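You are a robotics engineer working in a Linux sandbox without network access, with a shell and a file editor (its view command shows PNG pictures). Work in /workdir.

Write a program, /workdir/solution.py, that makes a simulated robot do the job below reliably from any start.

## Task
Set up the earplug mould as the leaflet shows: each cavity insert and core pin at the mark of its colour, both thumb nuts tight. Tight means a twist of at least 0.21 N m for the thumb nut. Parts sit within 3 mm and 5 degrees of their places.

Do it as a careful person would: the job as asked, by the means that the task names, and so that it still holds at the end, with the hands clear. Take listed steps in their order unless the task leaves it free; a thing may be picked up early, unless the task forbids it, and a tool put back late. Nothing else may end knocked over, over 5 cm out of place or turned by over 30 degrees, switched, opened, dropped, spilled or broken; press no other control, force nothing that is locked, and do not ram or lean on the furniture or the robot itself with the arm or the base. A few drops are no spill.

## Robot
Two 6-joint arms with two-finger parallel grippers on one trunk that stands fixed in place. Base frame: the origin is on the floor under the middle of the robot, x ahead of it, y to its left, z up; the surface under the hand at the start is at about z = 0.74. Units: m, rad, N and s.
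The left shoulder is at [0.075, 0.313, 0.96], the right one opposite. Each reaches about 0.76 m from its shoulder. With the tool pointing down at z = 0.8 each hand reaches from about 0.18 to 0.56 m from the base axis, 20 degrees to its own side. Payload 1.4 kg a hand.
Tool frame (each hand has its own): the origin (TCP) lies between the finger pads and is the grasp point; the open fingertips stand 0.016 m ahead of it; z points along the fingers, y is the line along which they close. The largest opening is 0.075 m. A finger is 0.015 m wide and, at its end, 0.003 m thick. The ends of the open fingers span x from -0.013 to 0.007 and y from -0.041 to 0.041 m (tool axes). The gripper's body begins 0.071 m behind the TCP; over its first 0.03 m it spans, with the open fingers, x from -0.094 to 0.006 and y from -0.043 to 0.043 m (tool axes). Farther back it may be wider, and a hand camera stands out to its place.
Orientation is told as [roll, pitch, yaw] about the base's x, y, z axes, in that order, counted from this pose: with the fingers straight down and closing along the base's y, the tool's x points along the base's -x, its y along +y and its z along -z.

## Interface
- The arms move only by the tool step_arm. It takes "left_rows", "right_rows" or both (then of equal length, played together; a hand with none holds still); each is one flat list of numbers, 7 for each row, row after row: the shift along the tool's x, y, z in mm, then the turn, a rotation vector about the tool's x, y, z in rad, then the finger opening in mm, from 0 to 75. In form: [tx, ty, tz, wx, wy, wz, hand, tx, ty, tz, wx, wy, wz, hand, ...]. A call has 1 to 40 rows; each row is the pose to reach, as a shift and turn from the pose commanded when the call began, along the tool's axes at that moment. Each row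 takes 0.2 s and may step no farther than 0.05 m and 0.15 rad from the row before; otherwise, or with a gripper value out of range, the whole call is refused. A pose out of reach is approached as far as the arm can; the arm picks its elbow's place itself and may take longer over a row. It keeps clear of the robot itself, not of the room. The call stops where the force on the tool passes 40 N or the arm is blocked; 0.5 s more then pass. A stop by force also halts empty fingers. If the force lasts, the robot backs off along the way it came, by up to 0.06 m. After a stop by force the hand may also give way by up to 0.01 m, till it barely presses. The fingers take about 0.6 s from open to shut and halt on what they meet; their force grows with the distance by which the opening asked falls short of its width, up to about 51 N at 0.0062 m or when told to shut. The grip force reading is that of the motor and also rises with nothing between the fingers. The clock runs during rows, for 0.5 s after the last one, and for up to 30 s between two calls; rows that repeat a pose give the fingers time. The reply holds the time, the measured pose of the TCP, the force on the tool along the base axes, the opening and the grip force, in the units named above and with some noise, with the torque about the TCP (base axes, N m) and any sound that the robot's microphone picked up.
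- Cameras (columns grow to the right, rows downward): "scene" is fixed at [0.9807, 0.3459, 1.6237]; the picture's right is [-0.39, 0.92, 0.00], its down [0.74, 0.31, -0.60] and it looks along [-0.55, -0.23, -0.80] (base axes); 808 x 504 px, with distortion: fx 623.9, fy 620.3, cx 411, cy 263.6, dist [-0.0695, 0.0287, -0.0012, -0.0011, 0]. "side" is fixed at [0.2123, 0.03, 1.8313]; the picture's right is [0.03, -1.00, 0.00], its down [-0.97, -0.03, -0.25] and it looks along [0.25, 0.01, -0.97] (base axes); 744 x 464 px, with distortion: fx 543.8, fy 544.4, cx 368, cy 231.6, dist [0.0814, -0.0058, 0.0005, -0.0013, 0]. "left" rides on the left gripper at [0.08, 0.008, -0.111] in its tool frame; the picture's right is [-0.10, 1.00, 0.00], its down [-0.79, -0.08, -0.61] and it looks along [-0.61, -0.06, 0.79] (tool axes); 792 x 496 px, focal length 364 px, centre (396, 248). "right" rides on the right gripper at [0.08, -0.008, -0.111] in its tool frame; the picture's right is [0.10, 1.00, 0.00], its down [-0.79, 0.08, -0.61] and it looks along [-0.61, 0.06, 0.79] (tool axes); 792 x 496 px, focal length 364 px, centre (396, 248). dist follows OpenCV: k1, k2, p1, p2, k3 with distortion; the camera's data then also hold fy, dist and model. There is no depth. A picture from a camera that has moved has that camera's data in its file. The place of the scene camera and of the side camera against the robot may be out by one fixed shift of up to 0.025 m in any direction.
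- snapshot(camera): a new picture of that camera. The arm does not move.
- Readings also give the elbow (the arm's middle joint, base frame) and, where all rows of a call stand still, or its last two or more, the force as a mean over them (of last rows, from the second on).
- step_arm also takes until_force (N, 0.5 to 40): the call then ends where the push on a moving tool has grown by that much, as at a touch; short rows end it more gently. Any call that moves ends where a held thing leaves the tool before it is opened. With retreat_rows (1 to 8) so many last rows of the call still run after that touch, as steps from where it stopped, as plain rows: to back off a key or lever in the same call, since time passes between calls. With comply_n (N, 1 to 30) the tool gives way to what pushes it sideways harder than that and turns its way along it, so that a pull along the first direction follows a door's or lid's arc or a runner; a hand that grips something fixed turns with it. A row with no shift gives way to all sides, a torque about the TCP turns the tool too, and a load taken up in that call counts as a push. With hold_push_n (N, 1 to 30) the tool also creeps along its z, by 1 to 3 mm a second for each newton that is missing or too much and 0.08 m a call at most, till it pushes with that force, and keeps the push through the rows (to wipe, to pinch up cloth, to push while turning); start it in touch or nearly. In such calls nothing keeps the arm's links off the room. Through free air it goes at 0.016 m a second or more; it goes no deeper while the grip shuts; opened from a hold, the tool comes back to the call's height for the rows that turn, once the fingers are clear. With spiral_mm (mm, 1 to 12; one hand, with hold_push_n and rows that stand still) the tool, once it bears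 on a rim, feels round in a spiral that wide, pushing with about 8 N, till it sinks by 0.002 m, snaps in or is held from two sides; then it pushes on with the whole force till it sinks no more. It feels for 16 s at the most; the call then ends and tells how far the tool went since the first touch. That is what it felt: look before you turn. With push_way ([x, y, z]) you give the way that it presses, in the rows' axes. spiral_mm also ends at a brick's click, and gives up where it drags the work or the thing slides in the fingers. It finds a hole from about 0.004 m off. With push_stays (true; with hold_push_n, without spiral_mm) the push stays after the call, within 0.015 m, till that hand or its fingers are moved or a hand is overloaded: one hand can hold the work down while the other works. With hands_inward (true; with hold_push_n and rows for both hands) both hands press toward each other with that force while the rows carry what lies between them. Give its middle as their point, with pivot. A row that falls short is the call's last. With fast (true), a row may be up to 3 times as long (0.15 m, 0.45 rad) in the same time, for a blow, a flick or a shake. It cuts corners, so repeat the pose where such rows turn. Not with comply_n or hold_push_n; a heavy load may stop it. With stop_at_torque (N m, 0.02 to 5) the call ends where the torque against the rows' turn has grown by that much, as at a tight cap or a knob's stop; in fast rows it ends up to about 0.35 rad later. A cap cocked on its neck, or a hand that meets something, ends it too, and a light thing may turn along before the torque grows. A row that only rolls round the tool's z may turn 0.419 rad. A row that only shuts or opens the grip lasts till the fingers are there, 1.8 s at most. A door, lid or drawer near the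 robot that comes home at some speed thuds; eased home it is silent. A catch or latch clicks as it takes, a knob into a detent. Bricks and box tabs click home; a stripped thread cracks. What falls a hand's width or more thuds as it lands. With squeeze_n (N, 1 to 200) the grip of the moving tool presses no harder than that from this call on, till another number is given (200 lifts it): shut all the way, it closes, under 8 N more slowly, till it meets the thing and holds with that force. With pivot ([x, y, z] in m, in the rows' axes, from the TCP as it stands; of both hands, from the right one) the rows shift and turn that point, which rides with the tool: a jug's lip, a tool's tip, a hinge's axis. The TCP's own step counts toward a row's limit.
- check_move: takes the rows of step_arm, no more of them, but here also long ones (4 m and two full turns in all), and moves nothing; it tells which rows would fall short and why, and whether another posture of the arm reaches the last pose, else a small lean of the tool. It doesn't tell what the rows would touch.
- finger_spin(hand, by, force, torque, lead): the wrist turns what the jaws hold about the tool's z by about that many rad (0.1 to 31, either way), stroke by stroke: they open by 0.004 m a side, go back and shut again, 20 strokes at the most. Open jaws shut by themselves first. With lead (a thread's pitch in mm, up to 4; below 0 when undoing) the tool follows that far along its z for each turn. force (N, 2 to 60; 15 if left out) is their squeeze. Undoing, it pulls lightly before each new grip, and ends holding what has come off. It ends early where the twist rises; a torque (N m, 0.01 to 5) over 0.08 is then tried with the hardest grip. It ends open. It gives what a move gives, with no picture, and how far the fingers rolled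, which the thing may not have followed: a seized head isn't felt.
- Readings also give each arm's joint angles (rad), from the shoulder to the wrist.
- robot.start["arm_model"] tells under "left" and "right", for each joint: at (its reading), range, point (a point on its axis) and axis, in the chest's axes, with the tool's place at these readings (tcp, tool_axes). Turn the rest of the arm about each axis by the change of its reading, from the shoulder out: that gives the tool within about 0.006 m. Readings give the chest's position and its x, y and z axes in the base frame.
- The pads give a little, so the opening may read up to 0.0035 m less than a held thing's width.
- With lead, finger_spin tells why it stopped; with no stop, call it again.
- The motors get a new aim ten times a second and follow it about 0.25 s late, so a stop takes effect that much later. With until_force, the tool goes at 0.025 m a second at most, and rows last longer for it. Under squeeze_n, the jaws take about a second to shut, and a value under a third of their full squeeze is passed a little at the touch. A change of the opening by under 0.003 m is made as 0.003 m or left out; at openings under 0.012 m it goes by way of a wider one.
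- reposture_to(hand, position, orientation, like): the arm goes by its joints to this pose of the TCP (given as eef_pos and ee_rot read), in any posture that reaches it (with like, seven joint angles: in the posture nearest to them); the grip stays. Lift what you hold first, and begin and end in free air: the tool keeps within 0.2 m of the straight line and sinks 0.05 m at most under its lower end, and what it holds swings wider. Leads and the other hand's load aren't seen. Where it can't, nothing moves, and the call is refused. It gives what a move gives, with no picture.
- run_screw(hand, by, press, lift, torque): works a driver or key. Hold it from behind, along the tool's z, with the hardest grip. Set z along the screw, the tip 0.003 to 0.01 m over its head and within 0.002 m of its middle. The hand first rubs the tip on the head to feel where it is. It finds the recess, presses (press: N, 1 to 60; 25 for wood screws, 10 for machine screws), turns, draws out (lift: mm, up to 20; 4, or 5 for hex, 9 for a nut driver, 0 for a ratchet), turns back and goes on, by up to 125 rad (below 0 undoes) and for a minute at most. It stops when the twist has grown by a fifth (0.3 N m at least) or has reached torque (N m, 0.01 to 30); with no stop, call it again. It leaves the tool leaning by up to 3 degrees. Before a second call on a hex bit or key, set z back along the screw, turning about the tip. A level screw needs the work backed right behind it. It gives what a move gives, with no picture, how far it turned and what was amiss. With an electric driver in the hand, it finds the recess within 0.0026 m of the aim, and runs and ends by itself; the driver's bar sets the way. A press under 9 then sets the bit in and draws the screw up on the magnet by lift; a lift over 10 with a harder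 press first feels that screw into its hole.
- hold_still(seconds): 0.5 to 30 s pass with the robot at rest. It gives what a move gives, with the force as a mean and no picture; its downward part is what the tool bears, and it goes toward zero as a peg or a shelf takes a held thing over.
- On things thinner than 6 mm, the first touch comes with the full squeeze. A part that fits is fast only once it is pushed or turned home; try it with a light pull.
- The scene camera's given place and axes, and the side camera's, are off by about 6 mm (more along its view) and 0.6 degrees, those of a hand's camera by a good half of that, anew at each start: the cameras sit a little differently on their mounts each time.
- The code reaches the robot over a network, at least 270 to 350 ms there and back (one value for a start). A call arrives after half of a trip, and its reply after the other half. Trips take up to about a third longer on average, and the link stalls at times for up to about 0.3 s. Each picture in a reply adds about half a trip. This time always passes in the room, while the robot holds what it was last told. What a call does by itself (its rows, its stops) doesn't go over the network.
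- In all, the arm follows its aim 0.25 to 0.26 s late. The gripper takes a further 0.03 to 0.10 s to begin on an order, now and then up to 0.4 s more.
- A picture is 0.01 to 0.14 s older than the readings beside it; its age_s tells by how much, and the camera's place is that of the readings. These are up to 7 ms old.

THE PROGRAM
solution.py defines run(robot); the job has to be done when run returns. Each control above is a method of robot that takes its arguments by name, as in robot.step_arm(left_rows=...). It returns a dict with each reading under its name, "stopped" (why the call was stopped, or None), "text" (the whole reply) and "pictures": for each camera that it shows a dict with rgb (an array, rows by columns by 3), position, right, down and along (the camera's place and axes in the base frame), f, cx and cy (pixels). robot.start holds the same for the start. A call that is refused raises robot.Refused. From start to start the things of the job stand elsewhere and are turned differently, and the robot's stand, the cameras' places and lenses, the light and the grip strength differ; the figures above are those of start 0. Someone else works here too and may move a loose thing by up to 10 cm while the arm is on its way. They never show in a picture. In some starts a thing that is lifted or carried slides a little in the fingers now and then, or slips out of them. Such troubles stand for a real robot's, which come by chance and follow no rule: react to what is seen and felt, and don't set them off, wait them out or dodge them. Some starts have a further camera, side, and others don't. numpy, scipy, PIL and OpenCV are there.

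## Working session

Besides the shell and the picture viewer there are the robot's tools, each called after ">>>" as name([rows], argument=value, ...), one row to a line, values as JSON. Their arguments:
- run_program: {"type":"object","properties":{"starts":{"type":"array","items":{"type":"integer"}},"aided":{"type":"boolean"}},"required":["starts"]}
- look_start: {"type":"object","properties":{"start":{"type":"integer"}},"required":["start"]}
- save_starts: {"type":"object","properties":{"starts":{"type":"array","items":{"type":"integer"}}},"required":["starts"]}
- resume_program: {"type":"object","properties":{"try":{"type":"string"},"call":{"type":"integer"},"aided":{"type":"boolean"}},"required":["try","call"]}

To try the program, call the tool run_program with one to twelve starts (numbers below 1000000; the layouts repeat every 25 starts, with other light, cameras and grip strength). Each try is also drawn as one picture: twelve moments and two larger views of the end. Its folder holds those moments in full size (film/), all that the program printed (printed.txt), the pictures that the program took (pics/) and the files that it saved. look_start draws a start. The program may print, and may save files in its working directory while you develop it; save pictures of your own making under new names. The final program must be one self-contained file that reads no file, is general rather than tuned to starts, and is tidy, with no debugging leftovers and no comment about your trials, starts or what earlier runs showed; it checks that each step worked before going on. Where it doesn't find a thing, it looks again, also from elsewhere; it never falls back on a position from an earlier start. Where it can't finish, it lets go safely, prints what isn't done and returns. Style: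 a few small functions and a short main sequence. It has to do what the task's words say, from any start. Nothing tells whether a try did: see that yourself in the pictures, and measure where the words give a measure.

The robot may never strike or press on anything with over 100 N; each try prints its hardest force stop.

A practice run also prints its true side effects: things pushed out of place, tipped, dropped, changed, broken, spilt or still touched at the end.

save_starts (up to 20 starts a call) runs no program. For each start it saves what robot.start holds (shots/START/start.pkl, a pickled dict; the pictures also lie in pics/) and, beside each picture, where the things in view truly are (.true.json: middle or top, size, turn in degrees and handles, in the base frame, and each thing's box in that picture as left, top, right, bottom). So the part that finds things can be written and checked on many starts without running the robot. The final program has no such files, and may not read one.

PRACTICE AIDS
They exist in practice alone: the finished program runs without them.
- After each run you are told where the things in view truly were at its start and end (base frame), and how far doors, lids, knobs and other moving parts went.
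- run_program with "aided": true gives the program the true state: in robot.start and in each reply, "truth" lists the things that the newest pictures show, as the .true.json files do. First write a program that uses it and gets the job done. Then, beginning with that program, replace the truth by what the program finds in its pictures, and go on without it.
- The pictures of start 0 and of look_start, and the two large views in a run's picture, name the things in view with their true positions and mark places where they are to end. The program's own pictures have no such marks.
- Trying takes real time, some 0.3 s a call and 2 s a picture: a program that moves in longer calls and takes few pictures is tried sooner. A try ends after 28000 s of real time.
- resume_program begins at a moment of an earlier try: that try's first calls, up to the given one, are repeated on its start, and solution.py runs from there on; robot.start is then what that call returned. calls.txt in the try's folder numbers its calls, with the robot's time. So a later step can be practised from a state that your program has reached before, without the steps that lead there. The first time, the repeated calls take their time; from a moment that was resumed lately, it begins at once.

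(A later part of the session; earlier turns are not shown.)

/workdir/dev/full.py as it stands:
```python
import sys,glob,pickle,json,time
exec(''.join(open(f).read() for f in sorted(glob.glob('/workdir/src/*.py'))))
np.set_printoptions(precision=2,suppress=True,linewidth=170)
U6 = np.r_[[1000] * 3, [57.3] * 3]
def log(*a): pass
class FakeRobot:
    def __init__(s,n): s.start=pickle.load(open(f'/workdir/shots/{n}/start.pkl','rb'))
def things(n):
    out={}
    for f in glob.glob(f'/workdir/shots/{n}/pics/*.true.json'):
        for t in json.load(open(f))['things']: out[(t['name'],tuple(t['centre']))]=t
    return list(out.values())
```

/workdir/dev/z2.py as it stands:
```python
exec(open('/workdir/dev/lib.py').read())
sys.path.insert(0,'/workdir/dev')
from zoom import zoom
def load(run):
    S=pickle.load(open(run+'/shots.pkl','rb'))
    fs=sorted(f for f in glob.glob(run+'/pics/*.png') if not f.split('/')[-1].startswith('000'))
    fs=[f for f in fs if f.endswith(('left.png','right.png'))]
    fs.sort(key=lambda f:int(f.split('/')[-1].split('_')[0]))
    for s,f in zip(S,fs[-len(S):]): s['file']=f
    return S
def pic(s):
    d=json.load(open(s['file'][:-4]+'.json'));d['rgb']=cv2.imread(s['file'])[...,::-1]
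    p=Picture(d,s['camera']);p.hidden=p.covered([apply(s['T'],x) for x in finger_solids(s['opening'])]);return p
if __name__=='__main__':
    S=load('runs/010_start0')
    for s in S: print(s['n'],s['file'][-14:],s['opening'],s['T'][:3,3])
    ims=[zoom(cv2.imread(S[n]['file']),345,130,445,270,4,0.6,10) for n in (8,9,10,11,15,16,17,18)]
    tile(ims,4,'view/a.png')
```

```bash
cd /workdir && cat src/f_*.py src/g_*.py src/h_*.py
```

```text
# ---------------------------------------------------------------- drawing the bolster within reach

FRONT = 0.3
TRAIL = 0.123
COLLAR = 0.005


def stretch(arms, T):
    """How far the arms must stretch to a bolster at T, as a share of what they can do with upright tools."""
    def farthest(arm, points):
        return norm((apply(T, points) - arm.points[0])[:, :2], axis=1).max()

    return max(farthest(arms[0], [X * x for x in ROW.values()]) / 0.54, farthest(arms[1], STUDS) / 0.462)


def trail(T, stud, goal):
    """The poses that the bolster passes as one stud is pulled straight to a goal."""
    start = apply(T, stud)
    pivot, poses = start - np.sign(stud[0]) * T[:3, 0] * TRAIL, []
    for place in np.linspace(start, [*goal, start[2]], int(norm(goal - start[:2]) / 0.008) + 2):
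        pivot = place + unit(pivot - place) * TRAIL
        R = rot(heading((place - pivot) * stud[0]) * Z)
        poses.append(pose(R, place - R @ stud))
    return poses


def next_tow(arms, T):
    """The stud to pull and its goal: first out from between the trays, then along the front."""
    stud = min(STUDS, key=lambda stud: apply(T, stud)[0])
    if apply(T, stud)[0] > FRONT + 0.04:
        return stud, np.array([FRONT, T[1, 3]])
    goals = [np.array([FRONT - 0.01, y]) for y in np.arange(-0.17, 0.08, 0.01)]
    goals.sort(key=lambda goal: abs(goal[1] - apply(T, stud)[1]))
    return stud, min(goals, key=lambda goal: max(stretch(arms, trail(T, stud, goal)[-1]), 0.955))


def on_collar(T, stud, turn, lean):
    """The tool pose that holds a stud's collar, turned against the bolster by turn."""
    R = facing(heading(T[:3, 0]) + turn, lean * DEG)
    return pose(R, apply(T, stud) + Z * COLLAR - R[:, 2] * TIP)


def plan_tow(arms, poses, stud):
    start = apply(poses[0], stud)
    arms = sorted(arms, key=lambda arm: norm(start - arm.points[0]))
    for lean, arm, aside in itertools.product(range(5, 45, 5), arms, (0, 25, -25, 50, -50, 75, -75)):
        outward = unit((start - arm.points[0]) * [1, 1, 0])
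        turn = heading(outward) + aside * DEG - heading(poses[0][:3, 0])
        tools = [on_collar(T, stud, turn, lean) for T in [poses[-1], *poses[::4]]]
        if all(arm.reaches(shifted(T, 0.02 * outward), 0.06) and arm.reaches(T) for T in tools):
            return arm, turn, lean
    raise Mishap("the bolster is out of reach")


def pull(arm, tools):
    """Draw a load through these tool poses, with as much force as it turns out to need."""
    force = 7 * unit((tools[-1] - tools[0])[:3, 3])
    stages = [tools[first:first + 4] for first in range(1, len(tools), 4)]
    for index, stage in enumerate(stages + [tools[-1:]] * 6):
        arm.follow([arm.solve(T, arm.q, loose=True) for T in stage], force, free=False, rest=1)
        behind = (stage[-1] - arm.T)[:3, 3] * [1, 1, 0]
        force = force + 130 * behind
        log("  tow", force, behind * 1000)
        if norm(behind) > 0.06 or norm(force) > 28 or (index >= len(stages) - 1 and norm(behind) < 0.008):
            break
    arm.relax()


def tow(arms, mould):
    """Pull the bolster over the bench by the collar of one stud."""
    stud, goal = next_tow(arms, mould.T)
    arm, turn, lean = plan_tow(arms, trail(mould.T, stud, goal), stud)
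    if arm is not arms[1]:
        make_way(arms, arm)
        mould.overview(arm)
    planned = mould.T
    arm.gap = 0.042
    arm.travel(shifted(on_collar(mould.T, stud, turn, lean), Z * 0.055))
    if mould.track(arm.look()) and norm(offset(mould.T, planned)[:3]) < 0.01:
        tools = [on_collar(T, stud, turn, lean) for T in trail(mould.T, stud, goal)]
        arm.settle(tools[0], 1.5 * MM)
        arm.grip(0)
        log('collar', arm.opening)
        if abs(arm.opening - 0.02) < 0.004:
            grasp = inv(arm.T) @ mould.T
            for watcher in arms:
                watcher.watched = None
            pull(arm, tools)
            mould.T = arm.T @ grasp
        arm.grip(0.042)
        arm.move(shifted(arm.T, Z * 0.05))


def bring_near(arms, mould):
    for _ in range(6):
        make_way(arms, arms[1])
        mould.overview(arms[1])
        if stretch(arms, mould.T) < 1:
            return
        tow(arms, mould)
    raise Mishap("the bolster could not be drawn within reach")


# ---------------------------------------------------------------- taking up the round parts

TURNS = np.array([0, 25, -25, 50, -50, 70, -70, 90, -90]) * DEG
FINGER_SKIN = np.array([(x, y, z) for z, back, front, thick in ((16, -5, 5, 3.6), (6, -13, 6, 4.5), (-4, -22, 7, 5.5),
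                                                                (-14, -30, 8, 7), (-30, -40, 10, 16))
                        for x in np.linspace(back, front, 6) for y in (0, thick)]) * MM


def clearance(T, gap, posts):
    """How near the fingers come to upright cylinders (x, y, top, radius)."""
    points = np.vstack([apply(T, (FINGER_SKIN + Y * gap / 2) * [1, side, 1]) for side in (-1, 1)])
    return min([np.maximum(norm(points[:, :2] - post[:2], axis=1) - post[3], points[:, 2] - post[2]).min()
                for post in posts], default=1.0)


def roomiest(arm, tools, gap, posts, rise):
    """The first of these tool poses that is in reach and has room for the fingers, or else the one with most room."""
    for T in sorted(tools, key=lambda T: -min(clearance(T, gap, posts), 5 * MM)):
        if arm.reaches(shifted(T, 0.012 * level(heading(T[:3, 3] - arm.points[0]))), rise) and arm.reaches(T):
            return T
    raise Mishap("a place is out of reach")


def neighbours(picture, mould, point):
    """Upright cylinders that cover the mould and the coloured things round a point."""
    spots = [picture.on_level(blob.mean(axis=0), TABLE + 0.026) for c in HUES for blob in picture.blobs(c, 40)]
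    own = picture.on_level(picture.project(point), TABLE + 0.026)
    return [np.r_[spot[:2], TABLE + 0.042, 0.012] for spot in spots if 0.014 < norm(spot - own) < 0.1] + mould.posts()


def locate(arms, mould, part):
    """Search the bench for a loose part; gives the arm that sees it, the part's pose and its neighbours."""
    for arm in arms:
        make_way(arms, arm)
        for picture in views(arm):
            picture.hide([mould.bulk(15)])
            fits = find_rounds(picture, part.sunk(part.sleeve), [np.eye(3)], [part.rest])
            if fits:
                T = min((fit.T for fit in fits), key=lambda T: T[0, 3])
                return arm, upright(T), neighbours(picture, mould, apply(T, part.middle))
    raise Mishap(f"the {part.name} is not to be seen")


def upright(T):
    return pose(p=T[:3, 3]) if T[2, 2] > np.cos(9 * DEG) else T


def take_up(arm, part, T, posts, least_lean):
    """Close in on a part, looking on the way, and lift it."""
    def over(R, height=0.0):
        return pose(R, apply(T, Z * part.grip) + Z * height - R[:, 2] * TIP)

    gap, outward = part.width + 0.014, heading(T[:3, 3] - arm.points[0])
    leans = range(max(least_lean, 25 * (T[0, 3] > 0.52)), 45, 5)
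    tools = [over(swing(Z, T[:3, 2]) @ facing(outward + turn, lean * DEG)) for turn in TURNS for lean in leans]
    R = roomiest(arm, tools, gap, posts, 0.055)[:3, :3]
    log("  take", part.name, T[:3, 3] * 1000, 'clear', clearance(over(R), gap, posts), 'turn', wrap(heading(-R[:, 0]) - outward) / DEG, R[:, 2])
    arm.gap = gap
    arm.travel(over(R, 0.05))
    fits = [fit.T for fit in find_rounds(arm.look(), part.sunk(part.sleeve), [T[:3, :3]], [part.rest])]
    fits = [seen for seen in fits if norm(seen[:3, 3] - T[:3, 3]) < 0.02]
    if not fits:
        raise Mishap(f"the {part.name} is no longer where it was")
    T, trust = upright(fits[0]), trusted(3 * MM, 0.5 * DEG)
    for height in (0.018, 0):
        arm.move(over(R, height), 0.005)
        fit = fit_round(arm.look(), part.sunk(part.sleeve), T, trust)
        log("  near", part.name, fit.T[:3, 3] * 1000, fit.T[:3, 2], round(fit.share(), 2))
        if fit.share() < 0.5:
            raise Mishap(f"the {part.name} is not between the fingers")
        T, trust = fit.T, fit.trust
    if norm(arm.T[:3, 3] - over(R)[:3, 3]) > 1.5 * MM:
        arm.settle(over(R), 1.2 * MM)
    arm.grip(0)
    log("  gripped", arm.opening)
    if abs(arm.opening + 1.5 * MM - part.width) > 2.5 * MM:
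        arm.grip(gap)
        raise Mishap(f"the fingers missed the {part.name}")
    grasp = inv(arm.T) @ T
    arm.held, arm.grasp = part, pose(swing(Z, unit(grasp[:3, 2] * [1, 0, 1])), grasp[:3, 3] * [1, 0, 1])
    arm.move(shifted(arm.T, Z * 0.04), 0.004)
    look_holding(arm, doubt=2 * MM)


# ---------------------------------------------------------------- setting them in

def look_holding(arm, depth=-1.0, doubt=0.4 * MM):
    """A picture, from which the held part's place between the fingers is renewed."""
    picture, expected = arm.look(), arm.T @ arm.grasp
    sight = swing(Z, unit(expected[:3, 3] - picture.camera[:3, 3]))
    pinch = trusted(np.array([3, 0.5, 3]) * MM, np.array([0.5, 4, 0.5]) * DEG, arm.T[:3, :3])
    steady = trusted([3 * MM, 3 * MM, doubt], 0.5 * DEG, sight)
    fit = fit_edges(picture, arm.held.sunk(depth), expected, pinch + steady, (3, 2, 2))
    if fit.share() < 0.75:
        start = fit_patch(picture, arm.held, expected, pinch).T if depth < 0 and arm.held is not LID else None
        loose = fit_edges(picture, arm.held.sunk(depth), expected, pinch, (12, 8, 5, 3, 2) if arm.held is LID else (5, 3, 2, 2), start)
        log("   loose", round(fit.share(), 2), round(loose.share(), 2))
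        fit = loose if loose.share() > fit.share() + 0.08 else fit
    log("   held", offset(inv(arm.T) @ fit.T, arm.grasp) * U6, round(fit.share(), 2))
    picture.hide([apply(fit.T, arm.held.body)])
    arm.grasp = inv(arm.T) @ fit.T
    return picture


def over_seat(arm, mould, place, R=None):
    """The tool pose, nearly turned by R, that stands the held part at a place of the mould."""
    R = mould.T[:3, :3] @ arm.grasp[:3, :3].T if R is None else swing(R @ arm.grasp[:3, 2], mould.T[:3, 2]) @ R
    return pose(R, apply(mould.T, place) - R @ arm.grasp[:3, 3])


def standing(arm, mould, place):
    """Where the held part's foot is, counted from a place of the mould."""
    return mould.T[:3, :3].T @ (apply(arm.T, arm.grasp[:3, 3]) - apply(mould.T, place))


def watch(arm, mould, place):
    """Look at the held part and the mould; gives where the part stands against its place."""
    if not mould.track(look_holding(arm, -standing(arm, mould, np.zeros(3))[2])):
        log("lost track")
    at = standing(arm, mould, place)
    log("  at", at * 1000)
    return at


def in_view(arm, mould, T):
    """How many of the mould's edge points the camera would see past the fingers at T."""
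    eye = T @ arm.mount
    points = apply(inv(T) @ mould.T, mould.plate.edges(apply(inv(mould.T), eye[:3, 3]))[0][:, :3])
    rays = apply(inv(arm.mount), points)
    x, y = rays[:, 0] / rays[:, 2], rays[:, 1] / rays[:, 2]
    return np.sum((y > -0.65) & (y < np.abs(x) - 0.2))


def approach(arm, mould, place, height):
    """Bring the held part to a height over its place; gives the tool's axes for that."""
    outward = heading(apply(mould.T, place) - arm.points[0])
    lean = angle_between(-arm.grasp[:3, 2], Z)
    tools = [over_seat(arm, mould, place, facing(outward + turn, lean)) for turn in np.arange(-100, 101, 10) * DEG]
    tools.sort(key=lambda T: abs(wrap(heading(-T[:3, 0]) - outward)) * 20 - min(in_view(arm, mould, T), 130))
    T = roomiest(arm, tools, arm.held.width + 0.007, mould.posts(), height + 0.03)
    R = T[:3, :3]
    log("  place", 'clear', clearance(T, arm.held.width + 0.007, mould.posts()), 'turn', wrap(heading(-R[:, 0]) - outward) / DEG, 'view', in_view(arm, mould, T))
    arm.travel(shifted(over_seat(arm, mould, place / 2 + Z * (place[2] / 2 + height + 0.045), R), 0.025 * level(heading(-R[:, 0]))))
    if not mould.see(arm, look_holding(arm)):
        mould.overview(arm)
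    arm.travel(over_seat(arm, mould, place + Z * height, R), 0.85)
    return R


def is_seated(picture, mould, part, place):
    seat = mould.T @ pose(p=place)
    fit = fit_edges(picture, part.sunk(-place[2]), seat, trusted(np.array([0.3, 0.3, 4]) * MM, 1 * DEG), (5, 3, 2, 2))
    log(" seated", offset(fit.T, seat) * U6, round(fit.share(), 2))
    return fit.share() > 0.5 and norm(offset(fit.T, seat)[:3]) < 2 * MM


def check_seated(arm, mould, part, place):
    picture = arm.look()
    mould.track(picture.without([apply(mould.T, part.body + place)]))
    if not is_seated(picture, mould, part, place):
        raise Mishap(f"the {part.name} is not down in its place")


def peck(arm, mould, mouth, R):
    """Try the held part at the mouth of its hole until it goes in."""
    for attempt in range(10):
        arm.move(over_seat(arm, mould, mouth + Z * 3 * MM, R), 0.003)
        watch(arm, mould, mouth)
        aside = level(2.4 * attempt) * 0.25 * MM * max(attempt - 1, 0) ** 0.5
        arm.trim(over_seat(arm, mould, mouth + aside, R), arm.grasp[:3, 3])
        arm.dip(max(standing(arm, mould, mouth)[2], 0) + 7 * MM)
        height = watch(arm, mould, mouth)[2]
        if height < -2 * MM:
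            return
        sight = unit(arm.grasp[:3, 3] - arm.mount[:3, 3])
        arm.grasp = shifted(arm.grasp, sight * np.clip(-0.7 * height, -MM, MM) / (arm.T[2, :3] @ sight))
        arm.move(shifted(arm.T, Z * 0.006), 0.003)
    raise Mishap(f"the {arm.held.name} does not go in")


def set_in(arm, mould, place, entry):
    """Lower the held part to its place; it is a close fit from the height entry over that."""
    above = max(entry, -place[2])
    R = approach(arm, mould, place, above + 0.02)
    watch(arm, mould, place)
    arm.move(over_seat(arm, mould, place + Z * (above + 0.007), R), 0.003)
    watch(arm, mould, place)
    peck(arm, mould, place + Z * entry, R)
    for push in (1, 4):
        arm.shake_down(over_seat(arm, mould, place, R), push)
        if watch(arm, mould, place)[2] < 1 * MM:
            break


def fetch(arms, mould, part, place, least_lean):
    """The arm that holds a part, after taking it up if need be."""
    for arm in arms:
        if arm.held is part:
            return arm
    arm, T, posts = locate(arms, mould, part)
    tip = apply(mould.T, place + Z * part.grip)
    outward = heading(tip - arm.points[0])
    there = first_pose(arm, tip + 0.015 * level(outward), [outward], range(least_lean, 45, 5), 0.07)
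    take_up(arm, part, T, posts, round(angle_between(there[:3, 2], -Z) / DEG))
    return arm


def fit_part(arms, mould, part, place, entry, lean):
    arm = fetch(arms, mould, part, place, lean)
    set_in(arm, mould, place, entry)
    arm.let_go(part.width + 0.007, 0.04)
    check_seated(arm, mould, part, place)
    mould.add(part, place)


# ---------------------------------------------------------------- the lid

LID_REST = TABLE + 0.026
STUD_TOP = 0.024  # how high the lid is over its seat when it meets the studs


def lid_grip(arm, mould, lid):
    """The tool pose across the lid's middle from which the arm can also lay it on the mould."""
    outward = level(heading(lid[:3, 3] - arm.points[0]))
    for roll, lean, turn in itertools.product(range(0, 24, 3), (0, 10, -10, 20), (0, np.pi)):
        yaw = heading(lid[:3, 0]) + turn
        R = facing(yaw, lean * DEG, np.sign(level(yaw + np.pi / 2) @ outward) * roll * DEG)
        T = pose(R, lid[:3, 3] - Z * (0.015 - 0.0003 * roll) - R[:, 2] * TIP)
        laid = mould.T @ pose(p=LID_SEAT) @ inv(lid) @ T
        if arm.reaches(shifted(T, 0.008 * outward), 0.04) and arm.reaches(T) and arm.reaches(laid, 0.06):
            return T
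    raise Mishap("the lid is out of reach")


def take_lid(arm, mould):
    for picture in views(arm):
        fit = watch_plate(arm, picture, LID, LID_REST)
        if fit:
            break
    else:
        raise Mishap("the lid is not to be seen")
    lid, arm.gap = fit.T, OPEN
    grasp = inv(lid_grip(arm, mould, lid)) @ lid
    log("lid", lid[:3, 3] * 1000, heading(lid[:3, 0]) / DEG, rotvec(grasp[:3, :3] @ DOWN) / DEG)
    arm.travel(shifted(lid @ inv(grasp), Z * 0.04))
    fit = watch_plate(arm, arm.look(), LID, LID_REST, lid)
    if fit is None or norm(offset(fit.T, lid)[:3]) > 0.02:
        raise Mishap("the lid is no longer where it was")
    arm.move(shifted(fit.T @ inv(grasp), Z * 0.017), 0.005)
    fit = fit_edges(arm.look(), LID, fit.T, fit.trust, (5, 3, 2, 2))
    arm.settle(fit.T @ inv(grasp), 1.5 * MM)
    arm.grip(0)
    log("  gripped", arm.opening)
    if abs(arm.opening - 0.055) > 3.5 * MM:
        arm.grip(OPEN)
        raise Mishap("the fingers missed the lid")
    arm.held, arm.grasp, arm.load = LID, inv(arm.T) @ fit.T, 2.9
    look_holding(arm)
    arm.move(shifted(arm.T, Z * 0.035), 0.004)
    look_holding(arm)


def hole_heights(arm, mould):
    """How high the held lid's ends are over their seats."""
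    return apply(inv(mould.T) @ arm.T @ arm.grasp, [stud * X for stud in STUDS])[:, 2] - LID_SEAT[2]


def lay_lid(arm, mould):
    arm.travel(over_seat(arm, mould, LID_SEAT + [0, 0.07, 0.06]))
    if not mould.see(arm, look_holding(arm)):
        raise Mishap("the mould is no longer where it was")
    for attempt in range(5):
        arm.move(over_seat(arm, mould, LID_SEAT + [0, 0.045, STUD_TOP + 0.012]), 0.005)
        watch(arm, mould, LID_SEAT)
        arm.move(over_seat(arm, mould, LID_SEAT + [0, 0, STUD_TOP + 0.005]), 0.003)
        arm.trim(over_seat(arm, mould, LID_SEAT + Z * STUD_TOP), arm.grasp[:3, 3], 0.088)
        log("holes", hole_heights(arm, mould) * 1000)
        arm.dip(hole_heights(arm, mould).max() - STUD_TOP + 8 * MM)
        watch(arm, mould, LID_SEAT)
        log("holes", hole_heights(arm, mould) * 1000)
        if hole_heights(arm, mould).max() < STUD_TOP - 2.5 * MM:
            break
        arm.move(shifted(arm.T, Z * 0.012), 0.003)
    else:
        raise Mishap("the lid does not go over the studs")
    for push in (1, 4):
        arm.shake_down(over_seat(arm, mould, LID_SEAT), push)
        watch(arm, mould, LID_SEAT)
        log("holes", hole_heights(arm, mould) * 1000)
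        if hole_heights(arm, mould).max() < 1.5 * MM:
            break
    arm.let_go(OPEN, 0.05)
    check_seated(arm, mould, LID, LID_SEAT)
    mould.T, mould.plate, mould.z = mould.T @ pose(p=LID_SEAT), SEATED_LID, BOLSTER_TOP + LID_SEAT[2]


def fit_lid(arms, mould):
    arm = arms[0]
    if arm.held is not LID:
        make_way(arms, arm)
        mould.overview(arm)
        take_lid(arm, mould)
    lay_lid(arm, mould)
```

```bash
cd /workdir && cat src/i_*.py src/z_*.py; cat dev/build.sh dev/devtools.py exp/full.py exp/e9.py dev/ed.py
```

```text
# ---------------------------------------------------------------- the thumb nuts

THREAD = 0.007  # how high a nut is over the lid when its thread takes
STROKE = 1.6
TWIST = 0.36
WIND_UP = 0.075


def turning(arm, nut, yaw, pace=0.13):
    """Joint angles that turn the upright tool about a nut, at its grip, to a yaw."""
    outward = heading(nut[:3, 3] - arm.points[0])
    start = wrap(heading(-arm.T[:3, 0]) - outward)
    path = [arm.q]
    for turn in np.linspace(start, yaw, int(abs(yaw - start) / pace) + 2)[1:]:
        path.append(arm.solve(pose(facing(outward + turn), apply(nut, Z * (NUT.grip + TIP))), path[-1], loose=True))
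    return path[1:]


def twist_felt(arm, aim):
    """The twist that the last joint passes on, beyond its friction."""
    return (aim[5] - arm.q[5] - arm.lag[1, 5]) * STIFFNESS[5]


def stroke(arm, nut, pieces):
    """Turn a nut on by half a turn with a light grip; False if it resists on the way."""
    arm.grip(0, 13)
    if abs(arm.opening + MM - NUT.width) > 2.5 * MM:
        raise Mishap("the fingers missed the thumb nut")
    for yaw in np.linspace(STROKE, -STROKE, pieces + 1)[1:]:
        aims = arm.aims(turning(arm, nut, yaw))[0]
        arm.send(aims + aims[-1:])
        log("   twist", round(twist_felt(arm, aims[-1]), 2))
        if twist_felt(arm, aims[-1]) > 0.2:
            return False
    return True


def tighten(arm):
    """Lean on the nut with the hardest grip; True once it has borne the twist, False if it runs on."""
    arm.relax()
    arm.grip(0)
    borne = []
    for _ in range(10):
        before = arm.q[5]
        aim = arm.resting() + WIND_UP * np.eye(6)[5]
        arm.send([aim] * 3)
        twist = arm.reply[arm.side + "_wrist_torque"][2]
        log("   tighten", round((arm.q[5] - before) * 1000, 1), twist)
        borne = borne + [twist] if twist > TWIST and arm.q[5] - before < WIND_UP / 4 else []
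        if len(borne) == 3:
            print(f"thumb nut tight: the wrist reads {np.mean(borne):.2f} N m")
            return True
        if arm.q[5] - before > WIND_UP * 0.7:
            break
    return False


def see_nut(arm, mould, stud, height):
    """The pose of the nut on a stud, which should be about so high over the lid."""
    picture = arm.look()
    mould.track(picture.without([apply(mould.T, NUT.body + stud + Z * height)]))
    fit = fit_round(picture, NUT, mould.T @ pose(p=stud + Z * height), trusted(np.array([0.4, 0.4, 2]) * MM, 0.5 * DEG))
    log("  nut", (apply(inv(mould.T), fit.T[:3, 3]) - stud) * 1000, round(fit.share(), 2), (arm.T[:3, 3] - apply(fit.T, Z * (NUT.grip + TIP))) * 1000)
    if fit.share() < 0.45:
        raise Mishap("the thumb nut is not on its stud")
    return pose(p=fit.T[:3, 3])


def screw_down(arm, mould, stud):
    """Run a nut that stands on its stud down to the lid, and tighten it."""
    height = THREAD
    for _ in range(24):
        arm.grip(0.044)
        arm.follow(turning(arm, mould.T @ pose(p=stud + Z * height), STROKE), free=False, rest=2)
        nut = see_nut(arm, mould, stud, height)
        height = nut[2, 3] - mould.T[2, 3]
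        near = height < 2 * MM
        if (not stroke(arm, nut, 6 if near else 1) or near) and tighten(arm):
            arm.let_go(0.044, 0.04)
            return
        arm.relax()
    raise Mishap("the thumb nut does not come tight")


def fit_nut(arms, mould, stud):
    arm = fetch(arms, mould, NUT, stud, 0)
    set_in(arm, mould, stud + Z * THREAD, 0.014 - THREAD)
    arm.relax()
    arm.held = None
    screw_down(arm, mould, stud)
    mould.add(NUT, stud)


# ---------------------------------------------------------------- the job

def steps(arms, mould):
    """The steps of the leaflet, in its order."""
    yield "finding the bolster with the right hand", partial(calibrate, arms[::-1], mould)
    yield "finding the bolster with the left hand", partial(calibrate, arms, mould)
    yield "bolster", partial(bring_near, arms, mould)
    for c, part in INSERTS.items():
        yield part.name, partial(fit_part, arms, mould, part, np.array([ROW[c], -0.002, -0.012]), 0.012, 10)
    yield "lid", partial(fit_lid, arms[::-1], mould)
    for number, stud in zip(("first", "second"), STUDS):
        yield number + " thumb nut", partial(fit_nut, arms[::-1], mould, stud * X)
    for c, part in PINS.items():
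        yield part.name, partial(fit_part, arms, mould, part, np.array([ROW[c], -0.006, -0.022]), 0.021, 25)
    yield "nozzle", partial(fit_part, arms[::-1], mould, NOZZLE, np.array([0, 0.017, -0.0082]), 0.0075, 25)


def persist(step, arms):
    """Do a step, and after a mishap try it again."""
    for _ in range(5):
        try:
            step()
            return True
        except Mishap as mishap:
            print("trouble:", mishap)
            log("TROUBLE", mishap)
            for arm in arms:
                arm.recover()
    return False


def run(robot):
    arms, mould = [Arm(robot, side) for side in ("left", "right")], Mould()
    work = list(steps(arms, mould))
    while work and persist(work[0][1], arms):
        work.pop(0)
    for arm in arms:
        arm.park()
    print("not done: " + ", ".join(name for name, _ in work) if work else "the mould is set up")
#!/bin/bash
# build.sh [experiment.py]
cd /workdir
cat src/*.py > solution.py
if [ -n "$1" ]; then cat dev/devtools.py "$1" >> solution.py; fi
python3 -c "import ast;ast.parse(open('/workdir/solution.py').read())"


# ---- development only
import pickle, time
np.set_printoptions(precision=2, suppress=True, linewidth=170)
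U6 = np.r_[[1000] * 3, [57.3] * 3]
SHOTS, MOVES, LOG = [], [], []
def log(*a):
    LOG.append(f"[{len(SHOTS) - 1}] " + " ".join(str(x) for x in a))
_look = Arm.look
def look_logged(self):
    p = _look(self)
    p.info = dict(side=self.side, T=self.T, camera=p.camera, opening=self.opening, time=self.reply["time"], q=self.q, n=len(SHOTS),
                  call=self.robot._n - 1, grasp=self.grasp, held=getattr(self.held, 'name', None), mould=None if not MOULD else (MOULD[0].T, MOULD[0].plate.__dict__, MOULD[0].trust))
    SHOTS.append(p.info)
    return p
Arm.look = look_logged
MOULD = []
_minit = Mould.__init__
def minit(self):
    _minit(self); MOULD[:] = [self]
Mould.__init__ = minit
_follow = Arm.follow
def follow_logged(self, path, force=(0, 0, 0), free=True, **k):
    before, lag = self.q.copy(), self.lag.copy()
    aims, way = self.aims(path, force)
    _follow(self, path, force, free, **k)
    MOVES.append(dict(side=self.side, before=before, path=np.array(path), aim=aims[-1], way=way, q=self.q.copy(), free=free, force=force, lag=lag,
                      motor=np.array(self.reply[self.side + "_joint angles"])[JOINTS], levers=self.levers(self.q), held=getattr(self.held, 'name', None)))
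Arm.follow = follow_logged
def save():
    pickle.dump(SHOTS, open('shots.pkl', 'wb')); pickle.dump(MOVES, open('moves.pkl', 'wb')); open('log.txt', 'w').write("\n".join(LOG) + "\n")
def checkpoint(robot, name, arms, mould, quiet=False):
    state = dict(arms=[{k: getattr(v, 'name', v) if k in ('held',) else v for k, v in a.__dict__.items() if k not in ('robot', 'watched')} for a in arms],
                 mould={k: v.__dict__ if k == 'plate' else v for k, v in mould.__dict__.items()})
    pickle.dump(state, open(name + '.pkl', 'wb'))
    if not quiet: print('CHECKPOINT', name, 'call', robot._n - 1)
def restore(robot, path):
    st = pickle.load(open(path, 'rb')); named = {p.name: p for p in [*INSERTS.values(), *PINS.values(), NUT, NOZZLE, LID, BOLSTER]}
    arms = []
    for d in st['arms']:
        a = Arm.__new__(Arm); a.__dict__.update(d); a.robot, a.watched, a.held = robot, None, named.get(d['held']); arms.append(a)
    m = Mould(); m.__dict__.update(st['mould']); m.plate = Plate.__new__(Plate); m.plate.__dict__.update(st['mould']['plate'])
    return arms, m
_persist = persist
def persist(step, arms):
    robot = arms[0].robot
    log("STEP", step.func.__name__, getattr(step.args[2], 'name', '') if len(step.args) > 2 else '', 'call', robot._n - 1)
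    checkpoint(robot, 'c%d' % (robot._n - 1), arms, step.args[1], quiet=True)
    return _persist(step, arms)
_run = run
def run(robot):
    try: _run(robot)
    finally: save()
def run(robot):
    try:
        arms, mould = restore(robot, '/workdir/runs/026_start0/pins.pkl'); left, right = arms
        list(steps(arms, mould))[-1][1]()
        right.park()
    finally: save()
def sub(f, a, b):
    f='/workdir/src/'+f if '/' not in f else f
    s=open(f).read(); assert s.count(a)==1, (f, s.count(a), a); open(f,'w').write(s.replace(a,b))
def between(f, a, b, new):
    f='/workdir/src/'+f if '/' not in f else f
    s=open(f).read(); i=s.index(a); j=s.index(b,i) if b else len(s); open(f,'w').write(s[:i]+new+s[j:])
```

```bash
cd /workdir && grep -n "STEP\|TROUBLE\|STOP" runs/031_start1/log.txt; awk '/STEP fit_part purple insert/,0' runs/031_start1/log.txt | cut -c1-150 | head -120
```

```text
1:[-1] STEP calibrate  call 0
7:[6] STEP calibrate  call 12
13:[13] STEP bring_near  call 25
21:[15] STOP stopped in row 3 (right hand): the arm was blocked; the commanded pose is now the measured one 0.0207 [ 0.32 -0.01  0.79] []
22:[15] TROUBLE the right arm stopped in row 3 (right hand): the arm was blocked; the commanded pose is now the measured one
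32:[19] STEP fit_part green insert call 63
74:[35] STEP fit_part blue insert call 114
116:[51] STEP fit_part red insert call 165
157:[67] STEP fit_part purple insert call 216
188:[80] STEP fit_lid  call 255
229:[92] TROUBLE the lid is not down in its place
230:[104] TROUBLE the mould is not to be seen
231:[116] TROUBLE the mould is not to be seen
232:[128] TROUBLE the mould is not to be seen
233:[140] TROUBLE the mould is not to be seen
[67] STEP fit_part purple insert call 216
[68]   take purple insert [467.33 258.88 742.87] clear 0.042820794235022525 turn 0.0 [ 0.26 -0.03 -0.97]
[70]   near purple insert [466.95 256.91 741.79] [-0.01 -0.01  1.  ] 0.85
[71]   near purple insert [466.44 256.78 742.06] [-0.01 -0.01  1.  ] 0.85
[71]   gripped 0.0226
[72]    held [-0.82  0.02  1.72 -0.22 -0.21  0.06] 0.96
[72]   place clear 0.003759238302708079 turn 60.04977714007533 view 184
[73]    held [ 0.04  0.01 -0.   -0.11 -0.14  0.03] 0.88
[73]    learn 9 1.0 [0.26 0.13 0.31 0.23 0.76 0.76] [  0.01  -4.62 -13.22 -18.13  -2.58  44.92]
[74]    held [ 0.05  0.08 -0.03 -0.13  0.14  0.03] 0.91
[74]    track [-0.14  0.52 -0.35  1.01  0.25 -0.1 ] 0.35 90
[74]    track [-2.09 -1.65 -2.12  1.2   0.88 -0.37] 0.63 133
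[74]   at [ 4.57  1.83 31.74]
[75]    held [-0.05 -0.06 -0.01  0.08 -0.08 -0.02] 0.95
[75]    track [-0.3  -0.37  1.88  0.23  0.5   0.07] 0.74 147
[75]   at [ 0.43  1.41 18.78]
[76]    held [ 0.   -0.06  0.    0.08  0.03 -0.02] 0.95
[76]    track [-0.1   0.22  0.36  0.11  0.1  -0.08] 0.78 150
[76]   at [0.36 0.65 4.7 ]
[76]    trim 8 [0.2  0.02 0.  ]
[77]    held [ 0.11 -0.06 -0.06  0.09  0.1  -0.02] 0.96
[77]    track [ 0.33  0.55 -0.02  0.18 -0.11 -0.02] 0.81 143
[77]   at [-0.8   0.37 -2.04]
[78]    held [ 0.05  0.06 -0.1   0.01  0.02 -0.  ] 0.93
[78]    track [-0.94 -0.6  -0.01  0.02  0.2   0.03] 0.79 144
[78]   at [-0.61 -0.38  9.95]
[79]    held [ 0.09 -0.   -0.08  0.04  0.12 -0.01] 0.96
[79]    track [-0.52  0.53 -0.77  0.26  0.   -0.19] 0.78 137
[79]   at [-0.69 -1.07  9.6 ]
[80]    track [ 0.7  -0.36  0.8  -0.14 -0.22  0.11] 0.83 146
[80]  seated [-0.03 -0.04 -1.35 -0.97 -0.58  0.01] 0.63
[80] STEP fit_lid  call 255
[81]    learn 9 1.4 [-0.32  0.16 -1.31  0.94  1.86  0.62] [-0.08 -7.84 -1.22  0.99  4.53 18.01]
[82]    learn 10 3.2 [ 0.99  1.8   0.59 -0.17  0.77 -0.01] [-0.08 -8.47 -1.42  0.9   4.71 18.07]
[82] lid [ 569.42 -247.29  765.89] -91.6013784896428 [ 0.04  0.   -0.  ]
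[83]    learn 11 1.1 [-1.82  0.25  0.43  0.2   0.43 -0.07] [ -0.09 -12.71  -0.55  -3.12   1.41  11.87]
[84]   gripped 0.0558
[85]    held [-0.26 -0.52 -0.13 -0.05  0.02  0.03] 0.76
[86]    loose 0.69 0.65
[86]    held [ 0.11  0.12 -0.03  0.03  0.07 -0.19] 0.69
[87]    loose 0.54 0.53
[87]    held [ 0.02  0.04  0.26  0.39 -0.04 -0.06] 0.54
[87]    learn 12 1.2 [ 0.22  0.68 -0.06  1.43  3.14 -1.16] [  0.05 -12.49  -0.36  -2.61   2.19  15.96]
[88]    loose 0.53 0.53
[88]    held [-0.    0.01  0.06  0.23  0.06  0.04] 0.53
[88]    track [ 0.05  0.53  0.65  0.23  0.38 -0.13] 0.81 168
[88]   at [-1.28 44.26 35.41]
[88]    trim 3 [0.24 0.08 0.01]
[88] holes [29.02 30.05]
[89]    loose 0.7 0.71
[89]    held [-0.12 -0.13  0.01 -0.1  -0.22  0.17] 0.7
[89]    track [-0.29  0.3  -0.04  0.03  0.03 -0.02] 0.88 17
[89]    track [-0.29  0.3  -0.04  0.03  0.03 -0.02] 0.88 17
[89] lost track
[89]   at [-2.28  0.15 17.3 ]
[89] holes [19.28 15.31]
[90]    loose 0.74 0.74
[90]    held [-0.01 -0.03 -0.02 -0.12 -0.02 -0.01] 0.74
[90]    track [-0.62  0.67 -0.1   0.13  0.03 -0.37] 0.44 11
[90]    track [-0.66  0.71 -0.11  0.13  0.03 -0.35] 0.44 11
[90] lost track
[90]   at [ 0.86 -0.58  7.39]
[90] holes [7.63 7.16]
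[91]    loose 0.7 0.74
[91]    held [ 0.05 -0.02 -0.   -0.06 -0.49 -0.05] 0.7
[91]    track [-0.74  0.77 -0.1   0.09  0.06 -0.15] 1.0 17
[91]    track [-0.75  0.79 -0.1   0.09  0.06 -0.12] 1.0 18
[91] lost track
[91]   at [ 0.78 -0.53  6.49]
[91] holes [5.7  7.28]
[92]    track [-1.04  0.69 -0.58  0.02  0.37  0.03] 0.98 49
[92]  seated [ 0.39 -0.64  2.04  1.33  0.41  0.22] 0.43
[92] TROUBLE the lid is not down in its place
[104] TROUBLE the mould is not to be seen
[116] TROUBLE the mould is not to be seen
[128] TROUBLE the mould is not to be seen
[140] TROUBLE the mould is not to be seen
```

```bash
cd /workdir && cat dev/v.py; cat dev/vt.py; python3 dev/v.py 031_start1 200,130,600,400,10,3 75 76 77 78 79 80 81 87 92
```

```text
# v.py run n1 n2 ... : crops round the fingers
__name__='x'
exec(open('/workdir/dev/z2.py').read())
import glob
run=glob.glob('/workdir/runs/'+sys.argv[1]+'*')[0]
S=load(run)
box=[int(v) for v in sys.argv[2].split(',')]
x0,y0,x1,y1,k,cols=box[0],box[1],box[2],box[3],box[4]/10,box[5]
ims=[]
for n in sys.argv[3:]:
    im=zoom(cv2.imread(S[int(n)]['file']),x0,y0,x1,y1,k,0.7,0); cv2.putText(im,n,(4,16),0,0.6,(0,255,255),1); ims.append(im)
tile(ims,min(cols,len(ims)),'/workdir/view/a.png')
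# vt.py run box n... : mould tracking overlays (and held part)
__name__='x'
exec(open('/workdir/dev/z2.py').read())
run=glob.glob('/workdir/runs/'+sys.argv[1]+'*')[0]
S=load(run)
def loadfix(S):
    fs=sorted(glob.glob(run+'/pics/*.png'));fs=[f for f in fs if f.endswith(('left.png','right.png')) and not f.split('/')[-1].startswith('000')]
    fs.sort(key=lambda f:int(f.split('/')[-1].split('_')[0]))
    for s,f in zip(S,fs[-len(S):]): s['file']=f
loadfix(S)
box=[int(v) for v in sys.argv[2].split(',')]
named = {p.name: p for p in [*INSERTS.values(), *PINS.values(), NUT, NOZZLE, LID]}
ims=[]
for n in map(int,sys.argv[3:]):
    s=S[n];p=pic(s);fits=[]
    if s['held']:
        g=S[n+1]['grasp'] if n+1<len(S) else s['grasp']
        f=fit_edges(p,named[s['held']],s['T']@g,trusted(.3*MM,.3*DEG),(2,2));fits.append(f);p.hide([apply(f.T,named[s['held']].body)])
    T,pl,tr=(S[n+1] if n+1<len(S) else s)['mould'];P=Plate.__new__(Plate);P.__dict__.update(pl)
    fits.append(fit_edges(p,P,T,tr,(3,2,2)))
    im=render(p,fits,box[:4],box[4]/10);cv2.putText(im,str(n),(4,16),0,0.6,(0,255,255),1);ims.append(im)
tile(ims,min(box[5],len(ims)),'/workdir/view/a.png')
```

View /workdir/view/a.png

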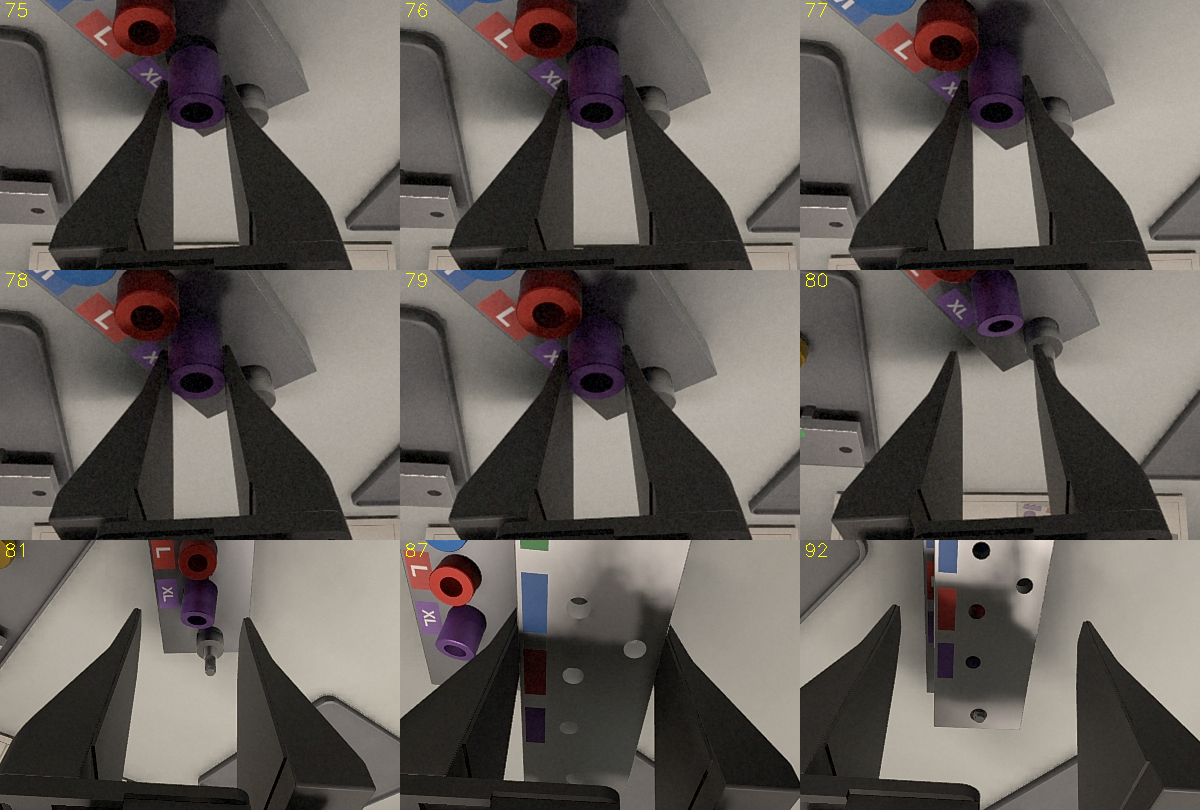

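```bash
cd /workdir && ls exp dev; grep -l "spiral\|hold_push" exp/* dev/* old/* 2>/dev/null; grep -n "STEP\|TROUBLE\|STOP" runs/031_start4/log.txt; awk '/STEP fit_lid/,0' runs/031_start4/log.txt | cut -c1-150 | grep -v "held\|loose\|learn" | head -60
```

```text
dev:
Ts.pkl
__pycache__
an1.py
an2.py
base.py
build.sh
cal.pkl
cal0.py
cal1.py
cal2.py
col.py
devtools.py
ed.py
edge.py
fing0.py
fing1.py
fing2.py
fit0.py
fr.py
full.py
geo1.py
geo2.py
kin.py
lib.py
m1.py
m2.py
m3.py
mont.py
mv.py
prof.py
prof2.py
reach.py
rng.py
sheet.py
t1.py
towsim.py
v.py
vt.py
z1.py
z2.py
z3.py
z4.py
zoom.py

exp:
e1.py
e10.py
e2.py
e3.py
e4.py
e5.py
e6.py
e7.py
e8.py
e9.py
full.py
1:[-1] STEP calibrate  call 0
7:[6] STEP calibrate  call 12
13:[13] STEP bring_near  call 25
39:[23] STEP fit_part green insert call 77
41:[25] TROUBLE the green insert is no longer where it was
75:[40] STEP fit_part blue insert call 136
105:[53] STEP fit_part red insert call 170
170:[76] STEP fit_part purple insert call 253
205:[90] STEP fit_lid  call 295
209:[93] TROUBLE the lid is no longer where it was
250:[105] TROUBLE the lid is not down in its place
251:[117] TROUBLE the mould is not to be seen
252:[129] TROUBLE the mould is not to be seen
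253:[141] TROUBLE the mould is not to be seen
[90] STEP fit_lid  call 295
[92] lid [ 564.94 -209.32  766.23] -88.56500353092946 [ -15.73   -0.06 -179.31]
[93] TROUBLE the lid is no longer where it was
[95] lid [ 564.38 -208.28  765.78] -88.57118281149415 [  -0.07   -0.09 -180.  ]
[97]   gripped 0.0559
[101]    track [ 0.81  0.88  0.37 -0.33 -1.12 -0.56] 0.74 125
[101]   at [ 0.33 44.73 31.28]
[101]    trim 3 [0.19 0.05 0.03]
[101] holes [26.46 26.65]
[102]    track [0. 0. 0. 0. 0. 0.] 0.0 0
[102]    track [0. 0. 0. 0. 0. 0.] 0.0 0
[102] lost track
[102]   at [ 1.34 -0.35 16.79]
[102] holes [14.98 18.6 ]
[103]    track [0. 0. 0. 0. 0. 0.] 0.0 0
[103]    track [0. 0. 0. 0. 0. 0.] 0.0 0
[103] lost track
[103]   at [-0.38 -0.15  7.37]
[103] holes [7.12 7.62]
[104]    track [0. 0. 0. 0. 0. 0.] 0.0 0
[104]    track [ 0.  0.  0.  0.  0. -0.] 0.0 0
[104] lost track
[104]   at [-0.51 -0.64  6.98]
[104] holes [6.83 7.12]
[105]    track [ 1.37 -0.56  0.39 -0.04 -0.49  0.46] 0.38 23
[105]    track [ 1.28 -0.47  0.35 -0.03 -0.53  0.56] 0.33 20
[105]  seated [-0.78  0.09  2.01 -0.27  0.66  0.06] 0.25
[105] TROUBLE the lid is not down in its place
[117] TROUBLE the mould is not to be seen
[129] TROUBLE the mould is not to be seen
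[141] TROUBLE the mould is not to be seen
```

```bash
cd /workdir && grep -n "STEP\|TROUBLE\|STOP" runs/031_start2/log.txt | cut -c1-220; awk '/STEP fit_part purple/,0' runs/031_start2/log.txt | cut -c1-170 | head -60
```

```text
1:[-1] STEP calibrate  call 0
7:[6] STEP calibrate  call 12
13:[13] STEP bring_near  call 25
24:[16] STOP fell short 0.0203 [ 0.3  -0.01  0.79] ["left hand out of reach, approached as far as the arm canrow 3 (row 3: the arm would meet the robot's body; short by 0.003 m and 0.0 rad)"]
25:[16] TROUBLE the left arm fell short
37:[23] STEP fit_part green insert call 78
72:[38] STEP fit_part blue insert call 121
121:[56] STEP fit_part red insert call 186
123:[58] TROUBLE the red insert is no longer where it was
157:[73] STEP fit_part purple insert call 249
171:[80] TROUBLE a pose is out of reach
172:[80] STOP stopped in row 4 (left hand): the arm was blocked; the commanded pose is now the measured one 0.0226 [ 0.57 -0.28  0.9 ] []
173:[80] STOP stopped in row 1 (left hand): the arm was blocked (forearm on something outside); the commanded pose is now the measured one 0.0495 [ 0.27 -0.4   0.95] []
174:[80] STOP stopped in row 1 (left hand): the arm was blocked (forearm on something outside); the commanded pose is now the measured one 0.0577 [ 0.27 -0.4   0.95] []
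175:[80] TROUBLE a place is out of reach
176:[80] STOP stopped in row 1 (left hand): the arm was blocked (forearm on something outside); the commanded pose is now the measured one 0.0226 [ 0.55 -0.27  0.78] []
177:[80] STOP stopped in row 1 (left hand): the arm was blocked (forearm on something outside); the commanded pose is now the measured one 0.0226 [ 0.55 -0.27  0.78] []
178:[80] STOP stopped in row 1 (left hand): the arm was blocked (forearm on something outside); the commanded pose is now the measured one 0.0577 [ 0.27 -0.4   0.95] []
179:[80] STOP stopped in row 1 (left hand): the arm was blocked (forearm on something outside); the commanded pose is now the measured one 0.0655 [ 0.27 -0.4   0.95] []
180:[80] TROUBLE a place is out of reach
181:[80] STOP stopped in row 1 (left hand): the arm was blocked (forearm on something outside); the commanded pose is now the measured one 0.0226 [ 0.55 -0.27  0.78] []
182:[80] STOP stopped in row 1 (left hand): the arm was blocked (forearm on something outside); the commanded pose is now the measured one 0.0226 [ 0.55 -0.27  0.78] ['left hand out of reach, approached as far as the arm
183:[80] STOP stopped in row 1 (left hand): the arm was blocked (forearm on something outside); the commanded pose is now the measured one 0.0655 [ 0.27 -0.4   0.95] []
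184:[80] STOP stopped in row 1 (left hand): the arm was blocked (forearm on something outside); the commanded pose is now the measured one 0.0737 [ 0.27 -0.4   0.95] []
185:[80] TROUBLE a place is out of reach
186:[80] STOP stopped in row 1 (left hand): the arm was blocked (forearm on something outside); the commanded pose is now the measured one 0.0226 [ 0.55 -0.27  0.78] []
187:[80] STOP stopped in row 1 (left hand): the arm was blocked (forearm on something outside); the commanded pose is now the measured one 0.0226 [ 0.55 -0.27  0.78] ['left hand out of reach, approached as far as the arm
188:[80] STOP stopped in row 1 (left hand): the arm was blocked (forearm on something outside); the commanded pose is now the measured one 0.0737 [ 0.27 -0.4   0.95] []
189:[80] STOP stopped in row 1 (left hand): the arm was blocked (forearm on something outside); the commanded pose is now the measured one 0.0737 [ 0.27 -0.4   0.95] []
190:[80] TROUBLE a place is out of reach
191:[80] STOP stopped in row 1 (left hand): the arm was blocked (forearm on something outside); the commanded pose is now the measured one 0.0226 [ 0.55 -0.27  0.78] []
192:[80] STOP stopped in row 1 (left hand): the arm was blocked (forearm on something outside); the commanded pose is now the measured one 0.0226 [ 0.55 -0.27  0.78] ['left hand out of reach, approached as far as the arm
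193:[80] STOP stopped in row 1 (left hand): the arm was blocked (forearm on something outside); the commanded pose is now the measured one 0.0737 [ 0.27 -0.4   0.95] []
194:[80] STOP stopped in row 1 (left hand): the arm was blocked (forearm on something outside); the commanded pose is now the measured one 0.0737 [ 0.27 -0.4   0.95] []
195:[80] STOP stopped in row 1 (left hand): the arm was blocked (forearm on something outside); the commanded pose is now the measured one 0.0226 [ 0.55 -0.27  0.78] ['left hand out of reach, approached as far as the arm
[73] STEP fit_part purple insert call 249
[74]   take purple insert [475.2  249.36 742.89] clear 0.048231111203337826 turn 0.0 [ 0.34 -0.04 -0.94]
[76]   near purple insert [476.49 249.29 741.43] [-0.01 -0.    1.  ] 0.93
[77]   near purple insert [475.92 249.36 741.26] [-0.01 -0.    1.  ] 0.88
[77]   gripped 0.0226
[78]    held [-0.89 -0.19  1.51 -0.08 -0.34  0.03] 0.95
[78]   place clear 0.005467359434478156 turn 60.03461828326475 view 195
[79]    held [-0.06 -0.03  0.04 -0.03 -0.2   0.01] 0.92
[79]    learn 10 8.1 [ 0.2  -1.18 -1.   -0.17  3.38 -0.17] [ -0.02   2.39 -17.6  -58.98  -9.33  75.25]
[80]    held [-0.2  -0.02 -0.08  0.04 -0.21 -0.01] 0.79
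[80]    track [ 0.17  0.14 -0.28  0.06  0.09  0.17] 0.05 7
[80]    track [-0.18 -0.39  0.38 -0.66 -0.14  0.28] 0.06 8
[80] lost track
[80]   at [  7.5   -3.39 125.24]
[80] TROUBLE a pose is out of reach
[80] STOP stopped in row 4 (left hand): the arm was blocked; the commanded pose is now the measured one 0.0226 [ 0.57 -0.28  0.9 ] []
[80] STOP stopped in row 1 (left hand): the arm was blocked (forearm on something outside); the commanded pose is now the measured one 0.0495 [ 0.27 -0.4   0.95] []
[80] STOP stopped in row 1 (left hand): the arm was blocked (forearm on something outside); the commanded pose is now the measured one 0.0577 [ 0.27 -0.4   0.95] []
[80] TROUBLE a place is out of reach
[80] STOP stopped in row 1 (left hand): the arm was blocked (forearm on something outside); the commanded pose is now the measured one 0.0226 [ 0.55 -0.27  0.78] []
[80] STOP stopped in row 1 (left hand): the arm was blocked (forearm on something outside); the commanded pose is now the measured one 0.0226 [ 0.55 -0.27  0.78] []
[80] STOP stopped in row 1 (left hand): the arm was blocked (forearm on something outside); the commanded pose is now the measured one 0.0577 [ 0.27 -0.4   0.95] []
[80] STOP stopped in row 1 (left hand): the arm was blocked (forearm on something outside); the commanded pose is now the measured one 0.0655 [ 0.27 -0.4   0.95] []
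[80] TROUBLE a place is out of reach
[80] STOP stopped in row 1 (left hand): the arm was blocked (forearm on something outside); the commanded pose is now the measured one 0.0226 [ 0.55 -0.27  0.78] []
[80] STOP stopped in row 1 (left hand): the arm was blocked (forearm on something outside); the commanded pose is now the measured one 0.0226 [ 0.55 -0.27  0.78] ['left h
[80] STOP stopped in row 1 (left hand): the arm was blocked (forearm on something outside); the commanded pose is now the measured one 0.0655 [ 0.27 -0.4   0.95] []
[80] STOP stopped in row 1 (left hand): the arm was blocked (forearm on something outside); the commanded pose is now the measured one 0.0737 [ 0.27 -0.4   0.95] []
[80] TROUBLE a place is out of reach
[80] STOP stopped in row 1 (left hand): the arm was blocked (forearm on something outside); the commanded pose is now the measured one 0.0226 [ 0.55 -0.27  0.78] []
[80] STOP stopped in row 1 (left hand): the arm was blocked (forearm on something outside); the commanded pose is now the measured one 0.0226 [ 0.55 -0.27  0.78] ['left h
[80] STOP stopped in row 1 (left hand): the arm was blocked (forearm on something outside); the commanded pose is now the measured one 0.0737 [ 0.27 -0.4   0.95] []
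[80] STOP stopped in row 1 (left hand): the arm was blocked (forearm on something outside); the commanded pose is now the measured one 0.0737 [ 0.27 -0.4   0.95] []
[80] TROUBLE a place is out of reach
[80] STOP stopped in row 1 (left hand): the arm was blocked (forearm on something outside); the commanded pose is now the measured one 0.0226 [ 0.55 -0.27  0.78] []
[80] STOP stopped in row 1 (left hand): the arm was blocked (forearm on something outside); the commanded pose is now the measured one 0.0226 [ 0.55 -0.27  0.78] ['left h
[80] STOP stopped in row 1 (left hand): the arm was blocked (forearm on something outside); the commanded pose is now the measured one 0.0737 [ 0.27 -0.4   0.95] []
[80] STOP stopped in row 1 (left hand): the arm was blocked (forearm on something outside); the commanded pose is now the measured one 0.0737 [ 0.27 -0.4   0.95] []
[80] STOP stopped in row 1 (left hand): the arm was blocked (forearm on something outside); the commanded pose is now the measured one 0.0226 [ 0.55 -0.27  0.78] ['left h
```

```bash
cd /workdir && python3 dev/v.py 031_start2 0,0,792,496,7,2 78 79 && cp view/a.png view/b.png && python3 dev/v.py 031_start4 100,0,700,420,7,3 100 101 102 103 104 105
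```

```text
(no output)
```

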